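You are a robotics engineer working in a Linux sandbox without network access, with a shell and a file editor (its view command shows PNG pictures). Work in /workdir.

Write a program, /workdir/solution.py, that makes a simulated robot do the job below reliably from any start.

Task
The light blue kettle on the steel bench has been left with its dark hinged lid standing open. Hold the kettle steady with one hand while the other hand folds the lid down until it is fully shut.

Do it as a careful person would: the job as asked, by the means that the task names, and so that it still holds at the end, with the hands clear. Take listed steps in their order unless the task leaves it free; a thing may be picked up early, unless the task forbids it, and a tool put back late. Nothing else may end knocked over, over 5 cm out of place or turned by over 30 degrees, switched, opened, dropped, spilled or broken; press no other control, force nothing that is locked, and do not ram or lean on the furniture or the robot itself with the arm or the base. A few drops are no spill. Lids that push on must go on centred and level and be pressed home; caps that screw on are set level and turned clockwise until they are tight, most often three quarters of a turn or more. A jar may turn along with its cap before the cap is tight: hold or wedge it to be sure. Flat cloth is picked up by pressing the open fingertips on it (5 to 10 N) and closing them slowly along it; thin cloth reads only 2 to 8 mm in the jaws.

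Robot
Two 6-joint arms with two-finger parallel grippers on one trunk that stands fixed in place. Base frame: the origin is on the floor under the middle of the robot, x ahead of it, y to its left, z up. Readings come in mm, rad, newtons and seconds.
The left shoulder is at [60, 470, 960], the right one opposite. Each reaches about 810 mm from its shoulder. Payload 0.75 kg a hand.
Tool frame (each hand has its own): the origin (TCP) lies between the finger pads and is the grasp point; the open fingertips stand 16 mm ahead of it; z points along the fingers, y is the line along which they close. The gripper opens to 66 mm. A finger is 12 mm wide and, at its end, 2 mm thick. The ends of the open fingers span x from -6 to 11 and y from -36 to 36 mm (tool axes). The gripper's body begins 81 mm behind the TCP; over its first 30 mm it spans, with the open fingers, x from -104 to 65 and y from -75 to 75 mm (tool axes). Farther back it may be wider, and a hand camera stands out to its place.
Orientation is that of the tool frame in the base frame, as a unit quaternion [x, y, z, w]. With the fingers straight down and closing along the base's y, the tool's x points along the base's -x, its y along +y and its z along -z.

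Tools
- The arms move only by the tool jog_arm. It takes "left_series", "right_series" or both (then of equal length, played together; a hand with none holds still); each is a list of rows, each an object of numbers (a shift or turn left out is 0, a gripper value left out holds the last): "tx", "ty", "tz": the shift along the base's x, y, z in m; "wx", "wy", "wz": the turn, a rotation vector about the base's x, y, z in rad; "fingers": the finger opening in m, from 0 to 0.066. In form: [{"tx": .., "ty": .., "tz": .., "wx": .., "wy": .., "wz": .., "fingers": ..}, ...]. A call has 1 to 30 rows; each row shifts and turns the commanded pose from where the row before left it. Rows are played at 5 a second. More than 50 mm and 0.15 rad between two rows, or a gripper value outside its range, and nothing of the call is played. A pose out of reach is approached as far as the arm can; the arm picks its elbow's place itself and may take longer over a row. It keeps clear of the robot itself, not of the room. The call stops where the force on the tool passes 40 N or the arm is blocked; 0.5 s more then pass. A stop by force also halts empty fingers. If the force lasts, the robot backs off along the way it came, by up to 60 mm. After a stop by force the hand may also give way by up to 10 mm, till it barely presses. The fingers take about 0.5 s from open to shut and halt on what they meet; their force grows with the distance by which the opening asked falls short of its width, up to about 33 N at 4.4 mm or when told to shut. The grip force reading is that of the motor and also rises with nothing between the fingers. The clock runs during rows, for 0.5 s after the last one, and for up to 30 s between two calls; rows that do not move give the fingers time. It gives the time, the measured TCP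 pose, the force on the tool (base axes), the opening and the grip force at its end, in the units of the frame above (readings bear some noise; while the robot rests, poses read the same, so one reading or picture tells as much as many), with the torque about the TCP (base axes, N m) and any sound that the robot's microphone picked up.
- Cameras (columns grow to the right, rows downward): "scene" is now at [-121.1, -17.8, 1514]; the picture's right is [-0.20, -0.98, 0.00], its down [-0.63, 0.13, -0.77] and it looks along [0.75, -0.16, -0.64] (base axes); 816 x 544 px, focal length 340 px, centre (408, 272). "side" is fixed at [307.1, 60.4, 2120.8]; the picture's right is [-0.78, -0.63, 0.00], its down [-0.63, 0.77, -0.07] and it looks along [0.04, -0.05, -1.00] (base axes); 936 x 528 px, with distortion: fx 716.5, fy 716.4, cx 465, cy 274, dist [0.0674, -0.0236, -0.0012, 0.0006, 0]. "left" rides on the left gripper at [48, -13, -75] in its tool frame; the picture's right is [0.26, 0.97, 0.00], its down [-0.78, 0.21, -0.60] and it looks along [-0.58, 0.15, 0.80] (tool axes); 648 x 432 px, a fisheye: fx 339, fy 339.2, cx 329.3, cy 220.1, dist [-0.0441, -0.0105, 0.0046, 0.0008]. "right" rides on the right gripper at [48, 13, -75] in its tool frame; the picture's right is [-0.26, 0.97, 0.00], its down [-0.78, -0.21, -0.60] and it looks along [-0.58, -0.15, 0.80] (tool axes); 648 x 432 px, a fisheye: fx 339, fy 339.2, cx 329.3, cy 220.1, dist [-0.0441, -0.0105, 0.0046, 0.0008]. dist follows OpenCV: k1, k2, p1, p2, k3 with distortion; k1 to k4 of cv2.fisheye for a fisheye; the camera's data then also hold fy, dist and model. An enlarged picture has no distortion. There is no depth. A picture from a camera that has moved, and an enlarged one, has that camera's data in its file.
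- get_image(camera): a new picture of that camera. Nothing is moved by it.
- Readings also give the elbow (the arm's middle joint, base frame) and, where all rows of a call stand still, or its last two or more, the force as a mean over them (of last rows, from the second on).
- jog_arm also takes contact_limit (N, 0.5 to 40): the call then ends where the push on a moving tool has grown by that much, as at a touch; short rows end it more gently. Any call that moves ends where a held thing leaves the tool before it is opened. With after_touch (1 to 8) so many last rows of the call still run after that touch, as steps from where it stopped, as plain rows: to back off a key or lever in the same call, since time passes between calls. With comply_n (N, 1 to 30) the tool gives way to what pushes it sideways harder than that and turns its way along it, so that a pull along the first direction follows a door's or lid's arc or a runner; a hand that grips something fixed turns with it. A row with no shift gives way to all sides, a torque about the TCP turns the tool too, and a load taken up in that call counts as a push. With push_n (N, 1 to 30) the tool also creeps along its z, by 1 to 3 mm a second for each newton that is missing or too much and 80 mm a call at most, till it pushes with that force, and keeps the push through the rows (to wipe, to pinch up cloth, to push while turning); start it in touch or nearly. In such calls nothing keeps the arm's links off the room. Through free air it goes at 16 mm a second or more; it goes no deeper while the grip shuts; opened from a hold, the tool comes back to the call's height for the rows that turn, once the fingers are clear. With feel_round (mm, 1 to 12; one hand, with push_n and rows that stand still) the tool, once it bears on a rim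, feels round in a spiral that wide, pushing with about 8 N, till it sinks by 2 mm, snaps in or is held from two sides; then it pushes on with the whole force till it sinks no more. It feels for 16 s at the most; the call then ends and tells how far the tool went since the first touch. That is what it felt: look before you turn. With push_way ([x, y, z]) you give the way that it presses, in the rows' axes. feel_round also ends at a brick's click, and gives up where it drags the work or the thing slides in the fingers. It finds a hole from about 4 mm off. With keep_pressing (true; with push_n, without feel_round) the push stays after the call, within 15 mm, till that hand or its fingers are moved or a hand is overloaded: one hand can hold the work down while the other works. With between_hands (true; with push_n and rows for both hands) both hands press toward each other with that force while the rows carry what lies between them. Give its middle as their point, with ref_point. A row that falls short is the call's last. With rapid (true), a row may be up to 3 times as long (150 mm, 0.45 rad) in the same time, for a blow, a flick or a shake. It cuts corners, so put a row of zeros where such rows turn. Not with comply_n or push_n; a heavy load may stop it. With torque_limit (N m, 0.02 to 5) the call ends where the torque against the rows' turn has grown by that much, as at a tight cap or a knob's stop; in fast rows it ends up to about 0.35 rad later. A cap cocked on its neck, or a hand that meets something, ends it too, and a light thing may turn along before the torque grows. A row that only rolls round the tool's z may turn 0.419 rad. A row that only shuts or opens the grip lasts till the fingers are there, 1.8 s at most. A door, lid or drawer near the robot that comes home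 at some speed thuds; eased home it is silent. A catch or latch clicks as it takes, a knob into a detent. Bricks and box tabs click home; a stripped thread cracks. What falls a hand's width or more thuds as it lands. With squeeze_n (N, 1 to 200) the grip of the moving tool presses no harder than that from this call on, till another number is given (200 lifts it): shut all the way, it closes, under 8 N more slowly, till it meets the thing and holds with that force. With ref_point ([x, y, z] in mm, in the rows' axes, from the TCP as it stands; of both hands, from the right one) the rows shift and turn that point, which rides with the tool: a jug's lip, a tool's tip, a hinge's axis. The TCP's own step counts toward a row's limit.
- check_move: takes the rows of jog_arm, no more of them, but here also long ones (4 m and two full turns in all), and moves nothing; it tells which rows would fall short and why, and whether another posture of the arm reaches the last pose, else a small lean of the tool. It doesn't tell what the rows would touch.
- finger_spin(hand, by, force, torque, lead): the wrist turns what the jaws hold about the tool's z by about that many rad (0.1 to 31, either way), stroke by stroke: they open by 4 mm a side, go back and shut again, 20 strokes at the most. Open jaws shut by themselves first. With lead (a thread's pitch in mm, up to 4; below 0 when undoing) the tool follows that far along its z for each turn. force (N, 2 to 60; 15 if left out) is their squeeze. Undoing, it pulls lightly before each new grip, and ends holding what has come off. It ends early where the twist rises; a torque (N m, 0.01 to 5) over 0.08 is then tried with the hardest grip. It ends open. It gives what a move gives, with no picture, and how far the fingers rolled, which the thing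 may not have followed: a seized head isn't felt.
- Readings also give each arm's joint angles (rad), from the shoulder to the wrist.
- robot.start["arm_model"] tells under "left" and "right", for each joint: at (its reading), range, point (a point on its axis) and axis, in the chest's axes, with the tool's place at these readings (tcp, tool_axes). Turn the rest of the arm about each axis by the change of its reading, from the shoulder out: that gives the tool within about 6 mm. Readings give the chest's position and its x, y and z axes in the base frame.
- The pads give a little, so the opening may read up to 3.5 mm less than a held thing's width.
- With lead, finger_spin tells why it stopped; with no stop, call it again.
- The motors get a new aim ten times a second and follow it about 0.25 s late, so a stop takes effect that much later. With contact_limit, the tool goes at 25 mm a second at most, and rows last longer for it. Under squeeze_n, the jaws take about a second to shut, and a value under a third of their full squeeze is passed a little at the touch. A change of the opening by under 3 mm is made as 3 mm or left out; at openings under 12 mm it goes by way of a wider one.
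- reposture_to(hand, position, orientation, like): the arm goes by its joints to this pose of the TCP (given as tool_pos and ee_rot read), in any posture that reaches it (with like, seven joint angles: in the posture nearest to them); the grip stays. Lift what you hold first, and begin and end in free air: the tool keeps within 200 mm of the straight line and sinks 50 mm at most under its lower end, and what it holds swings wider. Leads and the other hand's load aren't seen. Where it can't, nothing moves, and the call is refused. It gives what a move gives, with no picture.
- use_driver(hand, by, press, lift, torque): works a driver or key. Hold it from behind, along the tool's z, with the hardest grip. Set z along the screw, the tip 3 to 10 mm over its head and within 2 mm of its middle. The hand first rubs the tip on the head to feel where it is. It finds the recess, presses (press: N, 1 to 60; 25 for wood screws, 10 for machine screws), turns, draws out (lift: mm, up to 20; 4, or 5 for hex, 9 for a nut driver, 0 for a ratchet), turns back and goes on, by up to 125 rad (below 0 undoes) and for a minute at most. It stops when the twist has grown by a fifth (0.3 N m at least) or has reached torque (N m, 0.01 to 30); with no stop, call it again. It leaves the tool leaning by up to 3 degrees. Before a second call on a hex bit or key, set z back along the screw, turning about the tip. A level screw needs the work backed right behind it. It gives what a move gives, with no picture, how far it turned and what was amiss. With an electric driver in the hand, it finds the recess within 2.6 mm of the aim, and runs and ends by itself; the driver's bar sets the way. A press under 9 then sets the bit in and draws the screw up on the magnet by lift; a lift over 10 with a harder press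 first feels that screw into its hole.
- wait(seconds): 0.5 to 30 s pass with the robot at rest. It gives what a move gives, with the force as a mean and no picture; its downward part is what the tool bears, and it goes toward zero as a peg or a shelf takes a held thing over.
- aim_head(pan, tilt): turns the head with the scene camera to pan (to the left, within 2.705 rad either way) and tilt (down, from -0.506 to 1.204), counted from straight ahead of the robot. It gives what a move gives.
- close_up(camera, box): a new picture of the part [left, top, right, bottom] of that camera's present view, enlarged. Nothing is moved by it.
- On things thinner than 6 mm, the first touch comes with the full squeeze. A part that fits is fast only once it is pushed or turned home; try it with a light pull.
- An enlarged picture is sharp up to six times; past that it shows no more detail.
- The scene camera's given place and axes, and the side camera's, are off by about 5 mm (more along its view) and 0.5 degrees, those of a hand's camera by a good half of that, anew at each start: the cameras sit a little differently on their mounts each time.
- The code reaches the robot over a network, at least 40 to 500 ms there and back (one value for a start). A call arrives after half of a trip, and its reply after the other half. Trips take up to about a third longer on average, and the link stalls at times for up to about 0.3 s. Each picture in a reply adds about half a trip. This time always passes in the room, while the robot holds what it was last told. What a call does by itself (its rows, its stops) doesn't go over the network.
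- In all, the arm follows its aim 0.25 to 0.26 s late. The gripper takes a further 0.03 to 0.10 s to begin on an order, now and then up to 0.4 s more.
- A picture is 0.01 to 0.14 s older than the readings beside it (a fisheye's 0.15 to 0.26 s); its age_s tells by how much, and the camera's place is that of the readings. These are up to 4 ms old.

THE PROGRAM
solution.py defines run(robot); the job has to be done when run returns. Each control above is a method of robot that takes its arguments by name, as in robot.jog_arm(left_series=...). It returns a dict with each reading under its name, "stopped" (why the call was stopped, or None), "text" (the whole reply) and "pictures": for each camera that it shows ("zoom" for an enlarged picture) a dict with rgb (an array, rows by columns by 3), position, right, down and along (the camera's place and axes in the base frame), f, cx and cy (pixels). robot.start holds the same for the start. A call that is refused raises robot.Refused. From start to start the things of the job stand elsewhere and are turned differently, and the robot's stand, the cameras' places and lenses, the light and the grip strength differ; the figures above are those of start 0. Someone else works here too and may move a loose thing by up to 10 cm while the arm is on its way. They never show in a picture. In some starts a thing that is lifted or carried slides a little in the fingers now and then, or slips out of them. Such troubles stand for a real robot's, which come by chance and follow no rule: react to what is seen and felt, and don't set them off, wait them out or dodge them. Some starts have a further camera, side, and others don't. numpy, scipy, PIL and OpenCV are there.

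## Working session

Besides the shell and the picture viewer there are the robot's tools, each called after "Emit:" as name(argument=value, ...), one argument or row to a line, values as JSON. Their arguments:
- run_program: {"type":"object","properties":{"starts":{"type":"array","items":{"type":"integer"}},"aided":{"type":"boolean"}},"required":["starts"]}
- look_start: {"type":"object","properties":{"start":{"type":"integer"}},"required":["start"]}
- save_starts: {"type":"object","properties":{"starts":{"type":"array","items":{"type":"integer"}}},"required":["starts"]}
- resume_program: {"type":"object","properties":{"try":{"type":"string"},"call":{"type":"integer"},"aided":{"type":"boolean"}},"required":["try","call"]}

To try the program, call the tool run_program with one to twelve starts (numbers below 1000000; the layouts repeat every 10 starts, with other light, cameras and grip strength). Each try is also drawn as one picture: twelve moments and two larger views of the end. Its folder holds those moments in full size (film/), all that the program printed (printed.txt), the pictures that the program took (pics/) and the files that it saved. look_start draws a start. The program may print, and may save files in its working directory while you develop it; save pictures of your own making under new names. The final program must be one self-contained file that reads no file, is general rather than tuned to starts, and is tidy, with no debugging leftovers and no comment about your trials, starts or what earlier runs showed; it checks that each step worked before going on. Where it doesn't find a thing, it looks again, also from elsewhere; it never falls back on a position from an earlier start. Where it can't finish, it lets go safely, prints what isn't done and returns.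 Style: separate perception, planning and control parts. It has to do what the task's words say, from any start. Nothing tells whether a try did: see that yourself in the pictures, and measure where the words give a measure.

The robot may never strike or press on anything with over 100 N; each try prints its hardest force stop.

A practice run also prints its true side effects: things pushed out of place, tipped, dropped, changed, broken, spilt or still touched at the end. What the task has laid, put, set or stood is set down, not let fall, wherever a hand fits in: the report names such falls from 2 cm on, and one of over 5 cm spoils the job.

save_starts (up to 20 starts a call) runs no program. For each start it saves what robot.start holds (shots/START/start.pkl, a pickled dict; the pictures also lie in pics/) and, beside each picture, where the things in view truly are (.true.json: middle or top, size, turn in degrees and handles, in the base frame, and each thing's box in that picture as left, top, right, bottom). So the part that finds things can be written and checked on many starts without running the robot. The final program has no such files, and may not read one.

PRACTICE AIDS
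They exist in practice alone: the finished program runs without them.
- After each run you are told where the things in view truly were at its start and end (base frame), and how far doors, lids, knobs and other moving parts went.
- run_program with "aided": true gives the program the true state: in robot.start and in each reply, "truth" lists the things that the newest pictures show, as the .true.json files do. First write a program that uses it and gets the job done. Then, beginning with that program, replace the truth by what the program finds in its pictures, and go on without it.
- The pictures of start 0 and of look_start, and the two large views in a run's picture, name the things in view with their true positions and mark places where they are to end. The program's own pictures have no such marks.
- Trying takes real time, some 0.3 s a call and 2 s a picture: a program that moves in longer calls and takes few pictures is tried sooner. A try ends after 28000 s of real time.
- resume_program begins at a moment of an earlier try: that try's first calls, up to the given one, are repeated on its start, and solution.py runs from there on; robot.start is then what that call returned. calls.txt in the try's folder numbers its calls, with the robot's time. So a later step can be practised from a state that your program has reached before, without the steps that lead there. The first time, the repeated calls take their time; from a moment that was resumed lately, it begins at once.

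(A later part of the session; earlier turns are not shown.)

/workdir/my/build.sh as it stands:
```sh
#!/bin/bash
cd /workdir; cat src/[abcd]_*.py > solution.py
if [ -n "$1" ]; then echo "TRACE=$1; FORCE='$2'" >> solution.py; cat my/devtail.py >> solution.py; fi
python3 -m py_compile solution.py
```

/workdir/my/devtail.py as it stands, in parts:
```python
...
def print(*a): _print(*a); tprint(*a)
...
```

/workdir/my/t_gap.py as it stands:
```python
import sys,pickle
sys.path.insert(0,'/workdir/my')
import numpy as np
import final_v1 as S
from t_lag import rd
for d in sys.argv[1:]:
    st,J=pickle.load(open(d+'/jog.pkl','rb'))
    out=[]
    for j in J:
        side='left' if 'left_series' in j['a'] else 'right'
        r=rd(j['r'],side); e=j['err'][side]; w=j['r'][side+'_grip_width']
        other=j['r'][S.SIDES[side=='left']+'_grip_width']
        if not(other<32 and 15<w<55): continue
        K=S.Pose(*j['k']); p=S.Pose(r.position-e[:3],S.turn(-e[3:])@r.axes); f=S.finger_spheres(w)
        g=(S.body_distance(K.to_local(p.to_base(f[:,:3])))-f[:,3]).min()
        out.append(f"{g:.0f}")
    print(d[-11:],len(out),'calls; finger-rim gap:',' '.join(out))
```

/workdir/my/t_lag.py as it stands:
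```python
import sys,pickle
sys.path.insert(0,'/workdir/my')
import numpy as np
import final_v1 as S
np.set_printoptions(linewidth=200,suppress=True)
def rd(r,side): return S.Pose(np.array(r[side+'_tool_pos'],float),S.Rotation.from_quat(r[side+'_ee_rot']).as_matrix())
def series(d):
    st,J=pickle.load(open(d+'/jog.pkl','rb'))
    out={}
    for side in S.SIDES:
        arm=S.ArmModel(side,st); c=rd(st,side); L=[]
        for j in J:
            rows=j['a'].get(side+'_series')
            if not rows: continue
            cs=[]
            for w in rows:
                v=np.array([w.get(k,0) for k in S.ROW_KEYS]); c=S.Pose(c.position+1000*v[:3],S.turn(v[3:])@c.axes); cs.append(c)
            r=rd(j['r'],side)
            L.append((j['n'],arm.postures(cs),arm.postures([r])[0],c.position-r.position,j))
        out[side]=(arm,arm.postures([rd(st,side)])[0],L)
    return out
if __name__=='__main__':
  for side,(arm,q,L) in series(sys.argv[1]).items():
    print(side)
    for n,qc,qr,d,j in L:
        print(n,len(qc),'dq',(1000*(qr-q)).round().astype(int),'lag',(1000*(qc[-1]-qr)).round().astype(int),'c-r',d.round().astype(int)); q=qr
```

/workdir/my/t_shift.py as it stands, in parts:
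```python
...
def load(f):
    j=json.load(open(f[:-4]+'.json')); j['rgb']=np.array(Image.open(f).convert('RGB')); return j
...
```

Emit:
run_program(
  starts=[35,22,29,27,26,20],
  aided=true,
)

```text
start 35: the program ran to its end; ended at 137 s after 72 calls; force stops 0; side effects: none; picture: runs/022_start35/film.png
truly, at the start (base frame, mm): kettle middle [367.0, -22.0, 998.0], turned -137.0 degrees; kettle lid middle [352.0, -37.0, 1156.0], turned to 82.0 degrees (shut 0.0, open 82.0); soup jug middle [350.0, 469.0, 963.0], turned -150.0 degrees; baking potato middle [381.0, -456.0, 928.0], turned -70.0 degrees; small vegetable board middle [380.0, -450.0, 904.0], turned -90.0 degrees; induction hob back right knob middle [305.0, 675.0, 965.0], turned to 0.0 degrees (shut 0.0, open 170.0); blue soup bowl middle [380.0, 283.0, 931.0], turned -90.0 degrees; microwave power dial middle [590.0, -553.0, 1094.0], turned to 180.0 degrees (shut 0.0, open 180.0); microwave timer dial middle [590.0, -553.0, 997.0], turned to 0.0 degrees (shut 0.0, open 300.0); microwave door middle [618.0, -324.0, 1041.0], turned to 0.0 degrees (shut 0.0, open 100.0); soup kettle heat dial middle [538.0, 240.0, 952.0], turned to 210.0 degrees (shut 210.0, open 0.0); induction hob front right knob middle [305.0, 815.0, 965.0], turned to 0.0 degrees (shut 0.0, open 170.0)
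truly, at the end (base frame, mm): kettle middle [367.0, -19.0, 998.0], turned -137.0 degrees; kettle lid middle [388.0, -1.0, 1099.0], turned to -0.0 degrees (shut 0.0, open 82.0); soup jug middle [350.0, 469.0, 963.0], turned -150.0 degrees; baking potato middle [381.0, -456.0, 928.0], turned -70.0 degrees; small vegetable board middle [380.0, -450.0, 904.0], turned -90.0 degrees; induction hob back right knob middle [305.0, 675.0, 965.0], turned to 0.0 degrees (shut 0.0, open 170.0); microwave power dial middle [590.0, -553.0, 1094.0], turned to 180.0 degrees (shut 0.0, open 180.0); blue soup bowl middle [380.0, 283.0, 931.0], turned -90.0 degrees; microwave timer dial middle [590.0, -553.0, 997.0], turned to 0.0 degrees (shut 0.0, open 300.0); microwave door middle [618.0, -324.0, 1041.0], turned to 0.0 degrees (shut 0.0, open 100.0); induction hob front right knob middle [305.0, 815.0, 965.0], turned to 0.0 degrees (shut 0.0, open 170.0); soup kettle heat dial middle [538.0, 240.0, 952.0], turned to 210.0 degrees (shut 210.0, open 0.0)
truly, parts that move: kettle lid turns from 0 (shut) to 82 (open) degrees: 82 at the start, -0 to 82 on the way, -0 at the end; induction hob back right knob turns from 0 (shut) to 170 (open) degrees: 0 at the start, 0 to 0 on the way, 0 at the end; microwave power dial turns from 0 (shut) to 180 (open) degrees: 180 at the start, 180 to 180 on the way, 180 at the end; microwave timer dial turns from 0 (shut) to 300 (open) degrees: 0 at the start, 0 to 0 on the way, 0 at the end; microwave door turns from 0 (shut) to 100 (open) degrees: 0 at the start, 0 to 0 on the way, 0 at the end; soup kettle heat dial turns from 210 (shut) to 0 (open) degrees: 210 at the start, 210 to 210 on the way, 210 at the end; induction hob front right knob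 turns from 0 (shut) to 170 (open) degrees: 0 at the start, 0 to 0 on the way, 0 at the end; kettle switch turns from 0 (shut) to 14 (open) degrees: 0 at the start, 0 to 0 on the way, 0 at the end
  #51 jog_arm ['heard: click'] None
Done: the lid is shut and the hands are clear.

start 22: the program ran to its end; ended at 143 s after 77 calls; force stops 0; side effects: none; picture: runs/022_start22/film.png
truly, at the start (base frame, mm): kettle middle [466.0, -15.0, 998.0], turned -180.0 degrees; kettle lid middle [444.0, -16.0, 1156.0], turned to 82.0 degrees (shut 0.0, open 82.0); soup jug middle [350.0, 569.0, 963.0], turned -150.0 degrees; baking potato middle [381.0, -356.0, 928.0], turned -70.0 degrees; blue soup bowl middle [318.0, 300.0, 931.0], turned -90.0 degrees; small vegetable board middle [380.0, -350.0, 904.0], turned -90.0 degrees; microwave power dial middle [590.0, -453.0, 1094.0], turned to 180.0 degrees (shut 0.0, open 180.0); microwave timer dial middle [590.0, -453.0, 997.0], turned to 0.0 degrees (shut 0.0, open 300.0); soup kettle heat dial middle [538.0, 340.0, 952.0], turned to 210.0 degrees (shut 210.0, open 0.0); induction hob back right knob middle [305.0, 775.0, 965.0], turned to 0.0 degrees (shut 0.0, open 170.0); microwave door middle [618.0, -224.0, 1041.0], turned to 0.0 degrees (shut 0.0, open 100.0); soup kettle lid middle [713.0, 340.0, 1225.0], turned -90.0 degrees
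truly, at the end (base frame, mm): kettle middle [466.0, -14.0, 998.0], turned 179.0 degrees; kettle lid middle [494.0, -15.0, 1099.0], turned to -0.0 degrees (shut 0.0, open 82.0); soup jug middle [350.0, 569.0, 963.0], turned -150.0 degrees; baking potato middle [381.0, -356.0, 928.0], turned -70.0 degrees; microwave power dial middle [590.0, -453.0, 1094.0], turned to 180.0 degrees (shut 0.0, open 180.0); blue soup bowl middle [318.0, 300.0, 931.0], turned -90.0 degrees; small vegetable board middle [380.0, -350.0, 904.0], turned -90.0 degrees; microwave timer dial middle [590.0, -453.0, 997.0], turned to 0.0 degrees (shut 0.0, open 300.0); soup kettle heat dial middle [538.0, 340.0, 952.0], turned to 210.0 degrees (shut 210.0, open 0.0); induction hob back right knob middle [305.0, 775.0, 965.0], turned to 0.0 degrees (shut 0.0, open 170.0); microwave door middle [618.0, -224.0, 1041.0], turned to 0.0 degrees (shut 0.0, open 100.0); soup kettle lid middle [713.0, 340.0, 1225.0], turned -90.0 degrees
truly, parts that move: kettle lid turns from 0 (shut) to 82 (open) degrees: 82 at the start, -0 to 82 on the way, -0 at the end; microwave power dial turns from 0 (shut) to 180 (open) degrees: 180 at the start, 180 to 180 on the way, 180 at the end; microwave timer dial turns from 0 (shut) to 300 (open) degrees: 0 at the start, 0 to 0 on the way, 0 at the end; soup kettle heat dial turns from 210 (shut) to 0 (open) degrees: 210 at the start, 210 to 210 on the way, 210 at the end; induction hob back right knob turns from 0 (shut) to 170 (open) degrees: 0 at the start, 0 to 0 on the way, 0 at the end; microwave door turns from 0 (shut) to 100 (open) degrees: 0 at the start, 0 to 0 on the way, 0 at the end; kettle switch turns from 0 (shut) to 14 (open) degrees: 0 at the start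, 0 to 0 on the way, 0 at the end; microwave turntable turns from 0 (shut) to 90 (open) degrees: 0 at the start, 0 to 0 on the way, 0 at the end
  #55 jog_arm ['heard: click'] None
Done: the lid is shut and the hands are clear.

start 29: the program ran to its end; ended at 125 s after 80 calls; force stops 0; side effects: none; picture: runs/022_start29/film.png
truly, at the start (base frame, mm): kettle middle [375.0, 2.0, 998.0], turned 169.0 degrees; kettle lid middle [354.0, 6.0, 1156.0], turned to 82.0 degrees (shut 0.0, open 82.0); soup jug middle [350.0, 619.0, 963.0], turned -150.0 degrees; blue soup bowl middle [380.0, 317.0, 931.0], turned -90.0 degrees; baking potato middle [381.0, -306.0, 928.0], turned -70.0 degrees; microwave power dial middle [590.0, -403.0, 1094.0], turned to 180.0 degrees (shut 0.0, open 180.0); small vegetable board middle [380.0, -300.0, 904.0], turned -90.0 degrees; soup kettle heat dial middle [538.0, 390.0, 952.0], turned to 210.0 degrees (shut 210.0, open 0.0); microwave timer dial middle [590.0, -403.0, 997.0], turned to 0.0 degrees (shut 0.0, open 300.0); induction hob back right knob middle [305.0, 825.0, 965.0], turned to 0.0 degrees (shut 0.0, open 170.0); soup kettle lid middle [713.0, 390.0, 1225.0], turned -90.0 degrees; kettle switch middle [371.0, 102.0, 922.0], turned to 0.0 degrees (shut 0.0, open 14.0); soup kettle middle [713.0, 390.0, 1050.0], turned -90.0 degrees; microwave door middle [618.0, -174.0, 1041.0], turned to 0.0 degrees (shut 0.0, open 100.0)
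truly, at the end (base frame, mm): kettle middle [375.0, 2.0, 998.0], turned 169.0 degrees; kettle lid middle [403.0, -4.0, 1099.0], turned to -0.0 degrees (shut 0.0, open 82.0); soup jug middle [350.0, 619.0, 963.0], turned -150.0 degrees; blue soup bowl middle [380.0, 317.0, 931.0], turned -90.0 degrees; microwave power dial middle [590.0, -403.0, 1094.0], turned to 180.0 degrees (shut 0.0, open 180.0); baking potato middle [381.0, -306.0, 928.0], turned -70.0 degrees; soup kettle heat dial middle [538.0, 390.0, 952.0], turned to 210.0 degrees (shut 210.0, open 0.0); small vegetable board middle [380.0, -300.0, 904.0], turned -90.0 degrees; microwave timer dial middle [590.0, -403.0, 997.0], turned to 0.0 degrees (shut 0.0, open 300.0); induction hob back right knob middle [305.0, 825.0, 965.0], turned to 0.0 degrees (shut 0.0, open 170.0); soup kettle lid middle [713.0, 390.0, 1225.0], turned -90.0 degrees; soup kettle middle [713.0, 390.0, 1050.0], turned -90.0 degrees
truly, parts that move: kettle lid turns from 0 (shut) to 82 (open) degrees: 82 at the start, -0 to 82 on the way, -0 at the end; microwave power dial turns from 0 (shut) to 180 (open) degrees: 180 at the start, 180 to 180 on the way, 180 at the end; soup kettle heat dial turns from 210 (shut) to 0 (open) degrees: 210 at the start, 210 to 210 on the way, 210 at the end; microwave timer dial turns from 0 (shut) to 300 (open) degrees: 0 at the start, 0 to 0 on the way, 0 at the end; induction hob back right knob turns from 0 (shut) to 170 (open) degrees: 0 at the start, 0 to 0 on the way, 0 at the end; kettle switch turns from 0 (shut) to 14 (open) degrees: 0 at the start, 0 to 0 on the way, 0 at the end; microwave door turns from 0 (shut) to 100 (open) degrees: 0 at the start, 0 to 0 on the way, 0 at the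 end; microwave turntable turns from 0 (shut) to 90 (open) degrees: 0 at the start, 0 to 0 on the way, 0 at the end
  #58 jog_arm ['heard: click'] None
Done: the lid is shut and the hands are clear.

start 27: the program ran to its end; ended at 118 s after 72 calls; force stops 0; side effects: none; picture: runs/022_start27/film.png
truly, at the start (base frame, mm): kettle middle [506.0, -54.0, 998.0], turned 34.0 degrees; kettle lid middle [524.0, -42.0, 1156.0], turned to 82.0 degrees (shut 0.0, open 82.0); soup jug middle [400.0, 569.0, 963.0], turned -150.0 degrees; baking potato middle [431.0, -356.0, 928.0], turned -70.0 degrees; small vegetable board middle [430.0, -350.0, 904.0], turned -90.0 degrees; microwave power dial middle [640.0, -453.0, 1094.0], turned to 180.0 degrees (shut 0.0, open 180.0); induction hob back right knob middle [355.0, 775.0, 965.0], turned to 0.0 degrees (shut 0.0, open 170.0); soup kettle heat dial middle [588.0, 340.0, 952.0], turned to 210.0 degrees (shut 210.0, open 0.0); microwave timer dial middle [640.0, -453.0, 997.0], turned to 0.0 degrees (shut 0.0, open 300.0); blue soup bowl middle [430.0, 174.0, 931.0], turned -90.0 degrees
truly, at the end (base frame, mm): kettle middle [506.0, -55.0, 998.0], turned 34.0 degrees; kettle lid middle [482.0, -70.0, 1099.0], turned to -0.0 degrees (shut 0.0, open 82.0); soup jug middle [400.0, 569.0, 963.0], turned -150.0 degrees; baking potato middle [431.0, -356.0, 928.0], turned -70.0 degrees; small vegetable board middle [430.0, -350.0, 904.0], turned -90.0 degrees; microwave power dial middle [640.0, -453.0, 1094.0], turned to 180.0 degrees (shut 0.0, open 180.0); induction hob back right knob middle [355.0, 775.0, 965.0], turned to 0.0 degrees (shut 0.0, open 170.0); soup kettle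 heat dial middle [588.0, 340.0, 952.0], turned to 210.0 degrees (shut 210.0, open 0.0); microwave timer dial middle [640.0, -453.0, 997.0], turned to 0.0 degrees (shut 0.0, open 300.0); blue soup bowl middle [430.0, 174.0, 931.0], turned -90.0 degrees
truly, parts that move: kettle lid turns from 0 (shut) to 82 (open) degrees: 82 at the start, -0 to 82 on the way, -0 at the end; microwave power dial turns from 0 (shut) to 180 (open) degrees: 180 at the start, 180 to 180 on the way, 180 at the end; induction hob back right knob turns from 0 (shut) to 170 (open) degrees: 0 at the start, 0 to 0 on the way, 0 at the end; soup kettle heat dial turns from 210 (shut) to 0 (open) degrees: 210 at the start, 210 to 210 on the way, 210 at the end; microwave timer dial turns from 0 (shut) to 300 (open) degrees: 0 at the start, 0 to 0 on the way, 0 at the end; kettle switch turns from 0 (shut) to 14 (open) degrees: 0 at the start, 0 to 0 on the way, 0 at the end; microwave door turns from 0 (shut) to 100 (open) degrees: 0 at the start, 0 to 0 on the way, 0 at the end; microwave turntable turns from 0 (shut) to 90 (open) degrees: 0 at the start, 0 to 0 on the way, 0 at the end
  #50 jog_arm ['heard: click'] None
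Done: the lid is shut and the hands are clear.

start 26: the program ran to its end; ended at 109 s after 78 calls; force stops 0; side effects: none; picture: runs/022_start26/film.png
truly, at the start (base frame, mm): kettle middle [506.0, 8.0, 998.0], turned 148.0 degrees; kettle lid middle [487.0, 19.0, 1156.0], turned to 82.0 degrees (shut 0.0, open 82.0); blue soup bowl middle [430.0, 337.0, 931.0], turned -90.0 degrees; soup jug middle [400.0, 719.0, 963.0], turned -150.0 degrees; soup kettle heat dial middle [588.0, 490.0, 952.0], turned to 210.0 degrees (shut 210.0, open 0.0); baking potato middle [431.0, -206.0, 928.0], turned -70.0 degrees; microwave power dial middle [640.0, -304.0, 1094.0], turned to 180.0 degrees (shut 0.0, open 180.0); small vegetable board middle [430.0, -200.0, 904.0], turned -90.0 degrees; microwave timer dial middle [640.0, -304.0, 997.0], turned to 0.0 degrees (shut 0.0, open 300.0)
truly, at the end (base frame, mm): kettle middle [507.0, 7.0, 998.0], turned 149.0 degrees; kettle lid middle [531.0, -8.0, 1099.0], turned to -0.0 degrees (shut 0.0, open 82.0); blue soup bowl middle [430.0, 337.0, 931.0], turned -90.0 degrees; soup jug middle [400.0, 719.0, 963.0], turned -150.0 degrees; soup kettle heat dial middle [588.0, 490.0, 952.0], turned to 210.0 degrees (shut 210.0, open 0.0); baking potato middle [431.0, -206.0, 928.0], turned -70.0 degrees; microwave power dial middle [640.0, -304.0, 1094.0], turned to 180.0 degrees (shut 0.0, open 180.0); small vegetable board middle [430.0, -200.0, 904.0], turned -90.0 degrees; microwave timer dial middle [640.0, -304.0, 997.0], turned to 0.0 degrees (shut 0.0, open 300.0)
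truly, parts that move: kettle lid turns from 0 (shut) to 82 (open) degrees: 82 at the start, -0 to 82 on the way, -0 at the end; soup kettle heat dial turns from 210 (shut) to 0 (open) degrees: 210 at the start, 210 to 210 on the way, 210 at the end; microwave power dial turns from 0 (shut) to 180 (open) degrees: 180 at the start, 180 to 180 on the way, 180 at the end; microwave timer dial turns from 0 (shut) to 300 (open) degrees: 0 at the start, 0 to 0 on the way, 0 at the end; kettle switch turns from 0 (shut) to 14 (open) degrees: 0 at the start, 0 to 0 on the way, 0 at the end; microwave door turns from 0 (shut) to 100 (open) degrees: 0 at the start, 0 to 0 on the way, 0 at the end; microwave turntable turns from 0 (shut) to 90 (open) degrees: 0 at the start, 0 to 0 on the way, 0 at the end
  #57 jog_arm ['heard: click'] None
Done: the lid is shut and the hands are clear.

start 20: the program ran to its end; ended at 138 s after 72 calls; force stops 0; side effects: none; picture: runs/022_start20/film.png
truly, at the start (base frame, mm): kettle middle [446.0, 42.0, 998.0], turned 91.0 degrees; kettle lid middle [445.0, 64.0, 1156.0], turned to 82.0 degrees (shut 0.0, open 82.0); soup jug middle [350.0, 569.0, 963.0], turned -150.0 degrees; baking potato middle [381.0, -356.0, 928.0], turned -70.0 degrees; blue soup bowl middle [321.0, 300.0, 931.0], turned -90.0 degrees; small vegetable board middle [380.0, -350.0, 904.0], turned -90.0 degrees; microwave power dial middle [590.0, -453.0, 1094.0], turned to 180.0 degrees (shut 0.0, open 180.0); microwave timer dial middle [590.0, -453.0, 997.0], turned to 0.0 degrees (shut 0.0, open 300.0); soup kettle heat dial middle [538.0, 340.0, 952.0], turned to 210.0 degrees (shut 210.0, open 0.0); induction hob back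 right knob middle [305.0, 775.0, 965.0], turned to 0.0 degrees (shut 0.0, open 170.0); microwave door middle [618.0, -224.0, 1041.0], turned to 0.0 degrees (shut 0.0, open 100.0); soup kettle lid middle [713.0, 340.0, 1225.0], turned -90.0 degrees
truly, at the end (base frame, mm): kettle middle [446.0, 42.0, 998.0], turned 91.0 degrees; kettle lid middle [446.0, 14.0, 1099.0], turned to -0.0 degrees (shut 0.0, open 82.0); soup jug middle [350.0, 569.0, 963.0], turned -150.0 degrees; baking potato middle [381.0, -356.0, 928.0], turned -70.0 degrees; blue soup bowl middle [321.0, 300.0, 931.0], turned -90.0 degrees; microwave power dial middle [590.0, -453.0, 1094.0], turned to 180.0 degrees (shut 0.0, open 180.0); small vegetable board middle [380.0, -350.0, 904.0], turned -90.0 degrees; soup kettle heat dial middle [538.0, 340.0, 952.0], turned to 210.0 degrees (shut 210.0, open 0.0); microwave timer dial middle [590.0, -453.0, 997.0], turned to 0.0 degrees (shut 0.0, open 300.0); induction hob back right knob middle [305.0, 775.0, 965.0], turned to 0.0 degrees (shut 0.0, open 170.0); microwave door middle [618.0, -224.0, 1041.0], turned to 0.0 degrees (shut 0.0, open 100.0); soup kettle lid middle [713.0, 340.0, 1225.0], turned -90.0 degrees
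truly, parts that move: kettle lid turns from 0 (shut) to 82 (open) degrees: 82 at the start, -0 to 82 on the way, -0 at the end; microwave power dial turns from 0 (shut) to 180 (open) degrees: 180 at the start, 180 to 180 on the way, 180 at the end; microwave timer dial turns from 0 (shut) to 300 (open) degrees: 0 at the start, 0 to 0 on the way, 0 at the end; soup kettle heat dial turns from 210 (shut) to 0 (open) degrees: 210 at the start, 210 to 210 on the way, 210 at the end; induction hob back right knob turns from 0 (shut) to 170 (open) degrees: 0 at the start, 0 to 0 on the way, 0 at the end; microwave door turns from 0 (shut) to 100 (open) degrees: 0 at the start, 0 to 0 on the way, 0 at the end; kettle switch turns from 0 (shut) to 14 (open) degrees: 0 at the start, 0 to 0 on the way, 0 at the end
  #50 jog_arm ['heard: click'] None
Done: the lid is shut and the hands are clear.
```

```bash
cd /workdir; my/build.sh; export OMP_NUM_THREADS=1; python3 my/t_gap.py runs/022_start*; for s in 35 22 29 27 26 20; do echo == $s; grep rows runs/022_start$s/trace.txt | grep -B6 -A1 'click' | sed 's/ rows/ r/; s/F\[[^]]*\]//' | cut -c1-110; done
```

```text
022_start20 14 calls; finger-rim gap: 54 28 19 16 12 9 10 11 9 13 29 71 63 56
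022_start22 19 calls; finger-rim gap: 59 31 26 18 15 12 5 5 5 4 5 9 8 7 10 11 21 62 53
022_start26 21 calls; finger-rim gap: 71 41 33 27 26 23 17 12 6 6 4 7 4 6 9 10 8 15 28 73 60
022_start27 15 calls; finger-rim gap: 51 32 28 19 17 11 10 10 10 9 17 30 59 60 54
022_start29 19 calls; finger-rim gap: 70 44 25 20 20 19 11 10 5 5 6 6 7 7 14 29 65 61 57
022_start35 17 calls; finger-rim gap: 57 33 26 21 15 12 7 5 5 5 9 9 10 10 24 62 56
== 35
== 22
== 29
== 27
== 26
== 20
```

```bash
cd /workdir; export OMP_NUM_THREADS=1; python3 - <<'EOF'
import pickle
for s in (35,22,29,27,26,20):
    st,J=pickle.load(open(f'runs/022_start{s}/jog.pkl','rb'))
    L=[]
    for j in J:
        side='left' if 'left_series' in j['a'] else 'right'
        w=j['r'][side+'_grip_width']; o=j['r'][('left','right')[side=='left']+'_grip_width']
        if o<32 and 15<w<55: L.append(f"{j['r'][side+'_tool_pos'][2]:.0f}/{w}")
    print(s,' '.join(L[3:-2]))
EOF
grep -c thud runs/022_start*/trace.txt; grep -rh "heard" runs/*/printed.txt | sed 's/.*\(heard[^]]*\).*/\1/' | sort | uniq -c
```

```text
35 1139/25.0 1133/25.0 1130/25.0 1124/25.0 1120/24.6 1119/25.0 1119/25.0 1123/25.0 1122/25.0 1120/25.0 1115/25.0 1114/25.0
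22 1136/29.2 1133/29.2 1130/29.2 1121/28.7 1121/28.6 1121/28.6 1120/28.4 1119/29.2 1123/29.2 1121/29.2 1118/29.2 1117/29.0 1116/29.0 1110/29.0
29 1137/24.1 1138/24.1 1136/24.1 1128/24.1 1126/24.1 1119/24.1 1118/24.1 1119/24.1 1119/24.1 1120/24.1 1116/24.1 1115/24.1 1116/24.1 1166/24.1
27 1157/51.1 1154/51.1 1149/51.1 1147/51.1 1145/51.1 1145/51.1 1142/51.1 1143/51.1 1145/51.1 1175/51.1
26 1151/24.1 1151/24.1 1147/24.1 1141/24.1 1136/24.1 1129/24.1 1128/24.1 1126/23.9 1129/24.1 1126/23.9 1126/24.1 1129/24.1 1129/24.1 1125/24.1 1122/24.1 1123/24.1
20 1140/26.0 1134/26.0 1132/26.0 1129/26.0 1129/26.0 1124/26.0 1119/26.0 1120/26.0 1179/26.0
runs/022_start20/trace.txt:0
runs/022_start22/trace.txt:0
runs/022_start26/trace.txt:0
runs/022_start27/trace.txt:0
runs/022_start29/trace.txt:0
runs/022_start35/trace.txt:0
     52 heard: click'
```

```bash
cd /workdir; my/build.sh; cp solution.py my/final_v3.py; diff my/final_v1.py solution.py; grep -n -i 'truth\|TRACE\|pickle\|open(' solution.py; awk 'length>120' solution.py | wc -l; md5sum solution.py
```

```text
738c738
<         fingers, gap = finger_spheres(self.opening), np.interp(drawn, [0, LID_OVERLAP], [7, 3])
---
>         fingers, gap = finger_spheres(self.opening), np.interp(drawn, [0, LID_OVERLAP], [11, 8])
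970a971,975
>     def creep(self, poses):
>         """Settle at each of these true poses, so that a joint that sticks cannot lead the hand far astray."""
>         for pose in poses:
>             self.move([pose], step=3.5)
> 
1187c1192
<         hand.move(arc[-3:] + drawing_out, step=3.5, within=6)
---
>         hand.creep(arc[-3:] + drawing_out)
0
be21f07a069fe878b70f3b2d14118c55  solution.py
```

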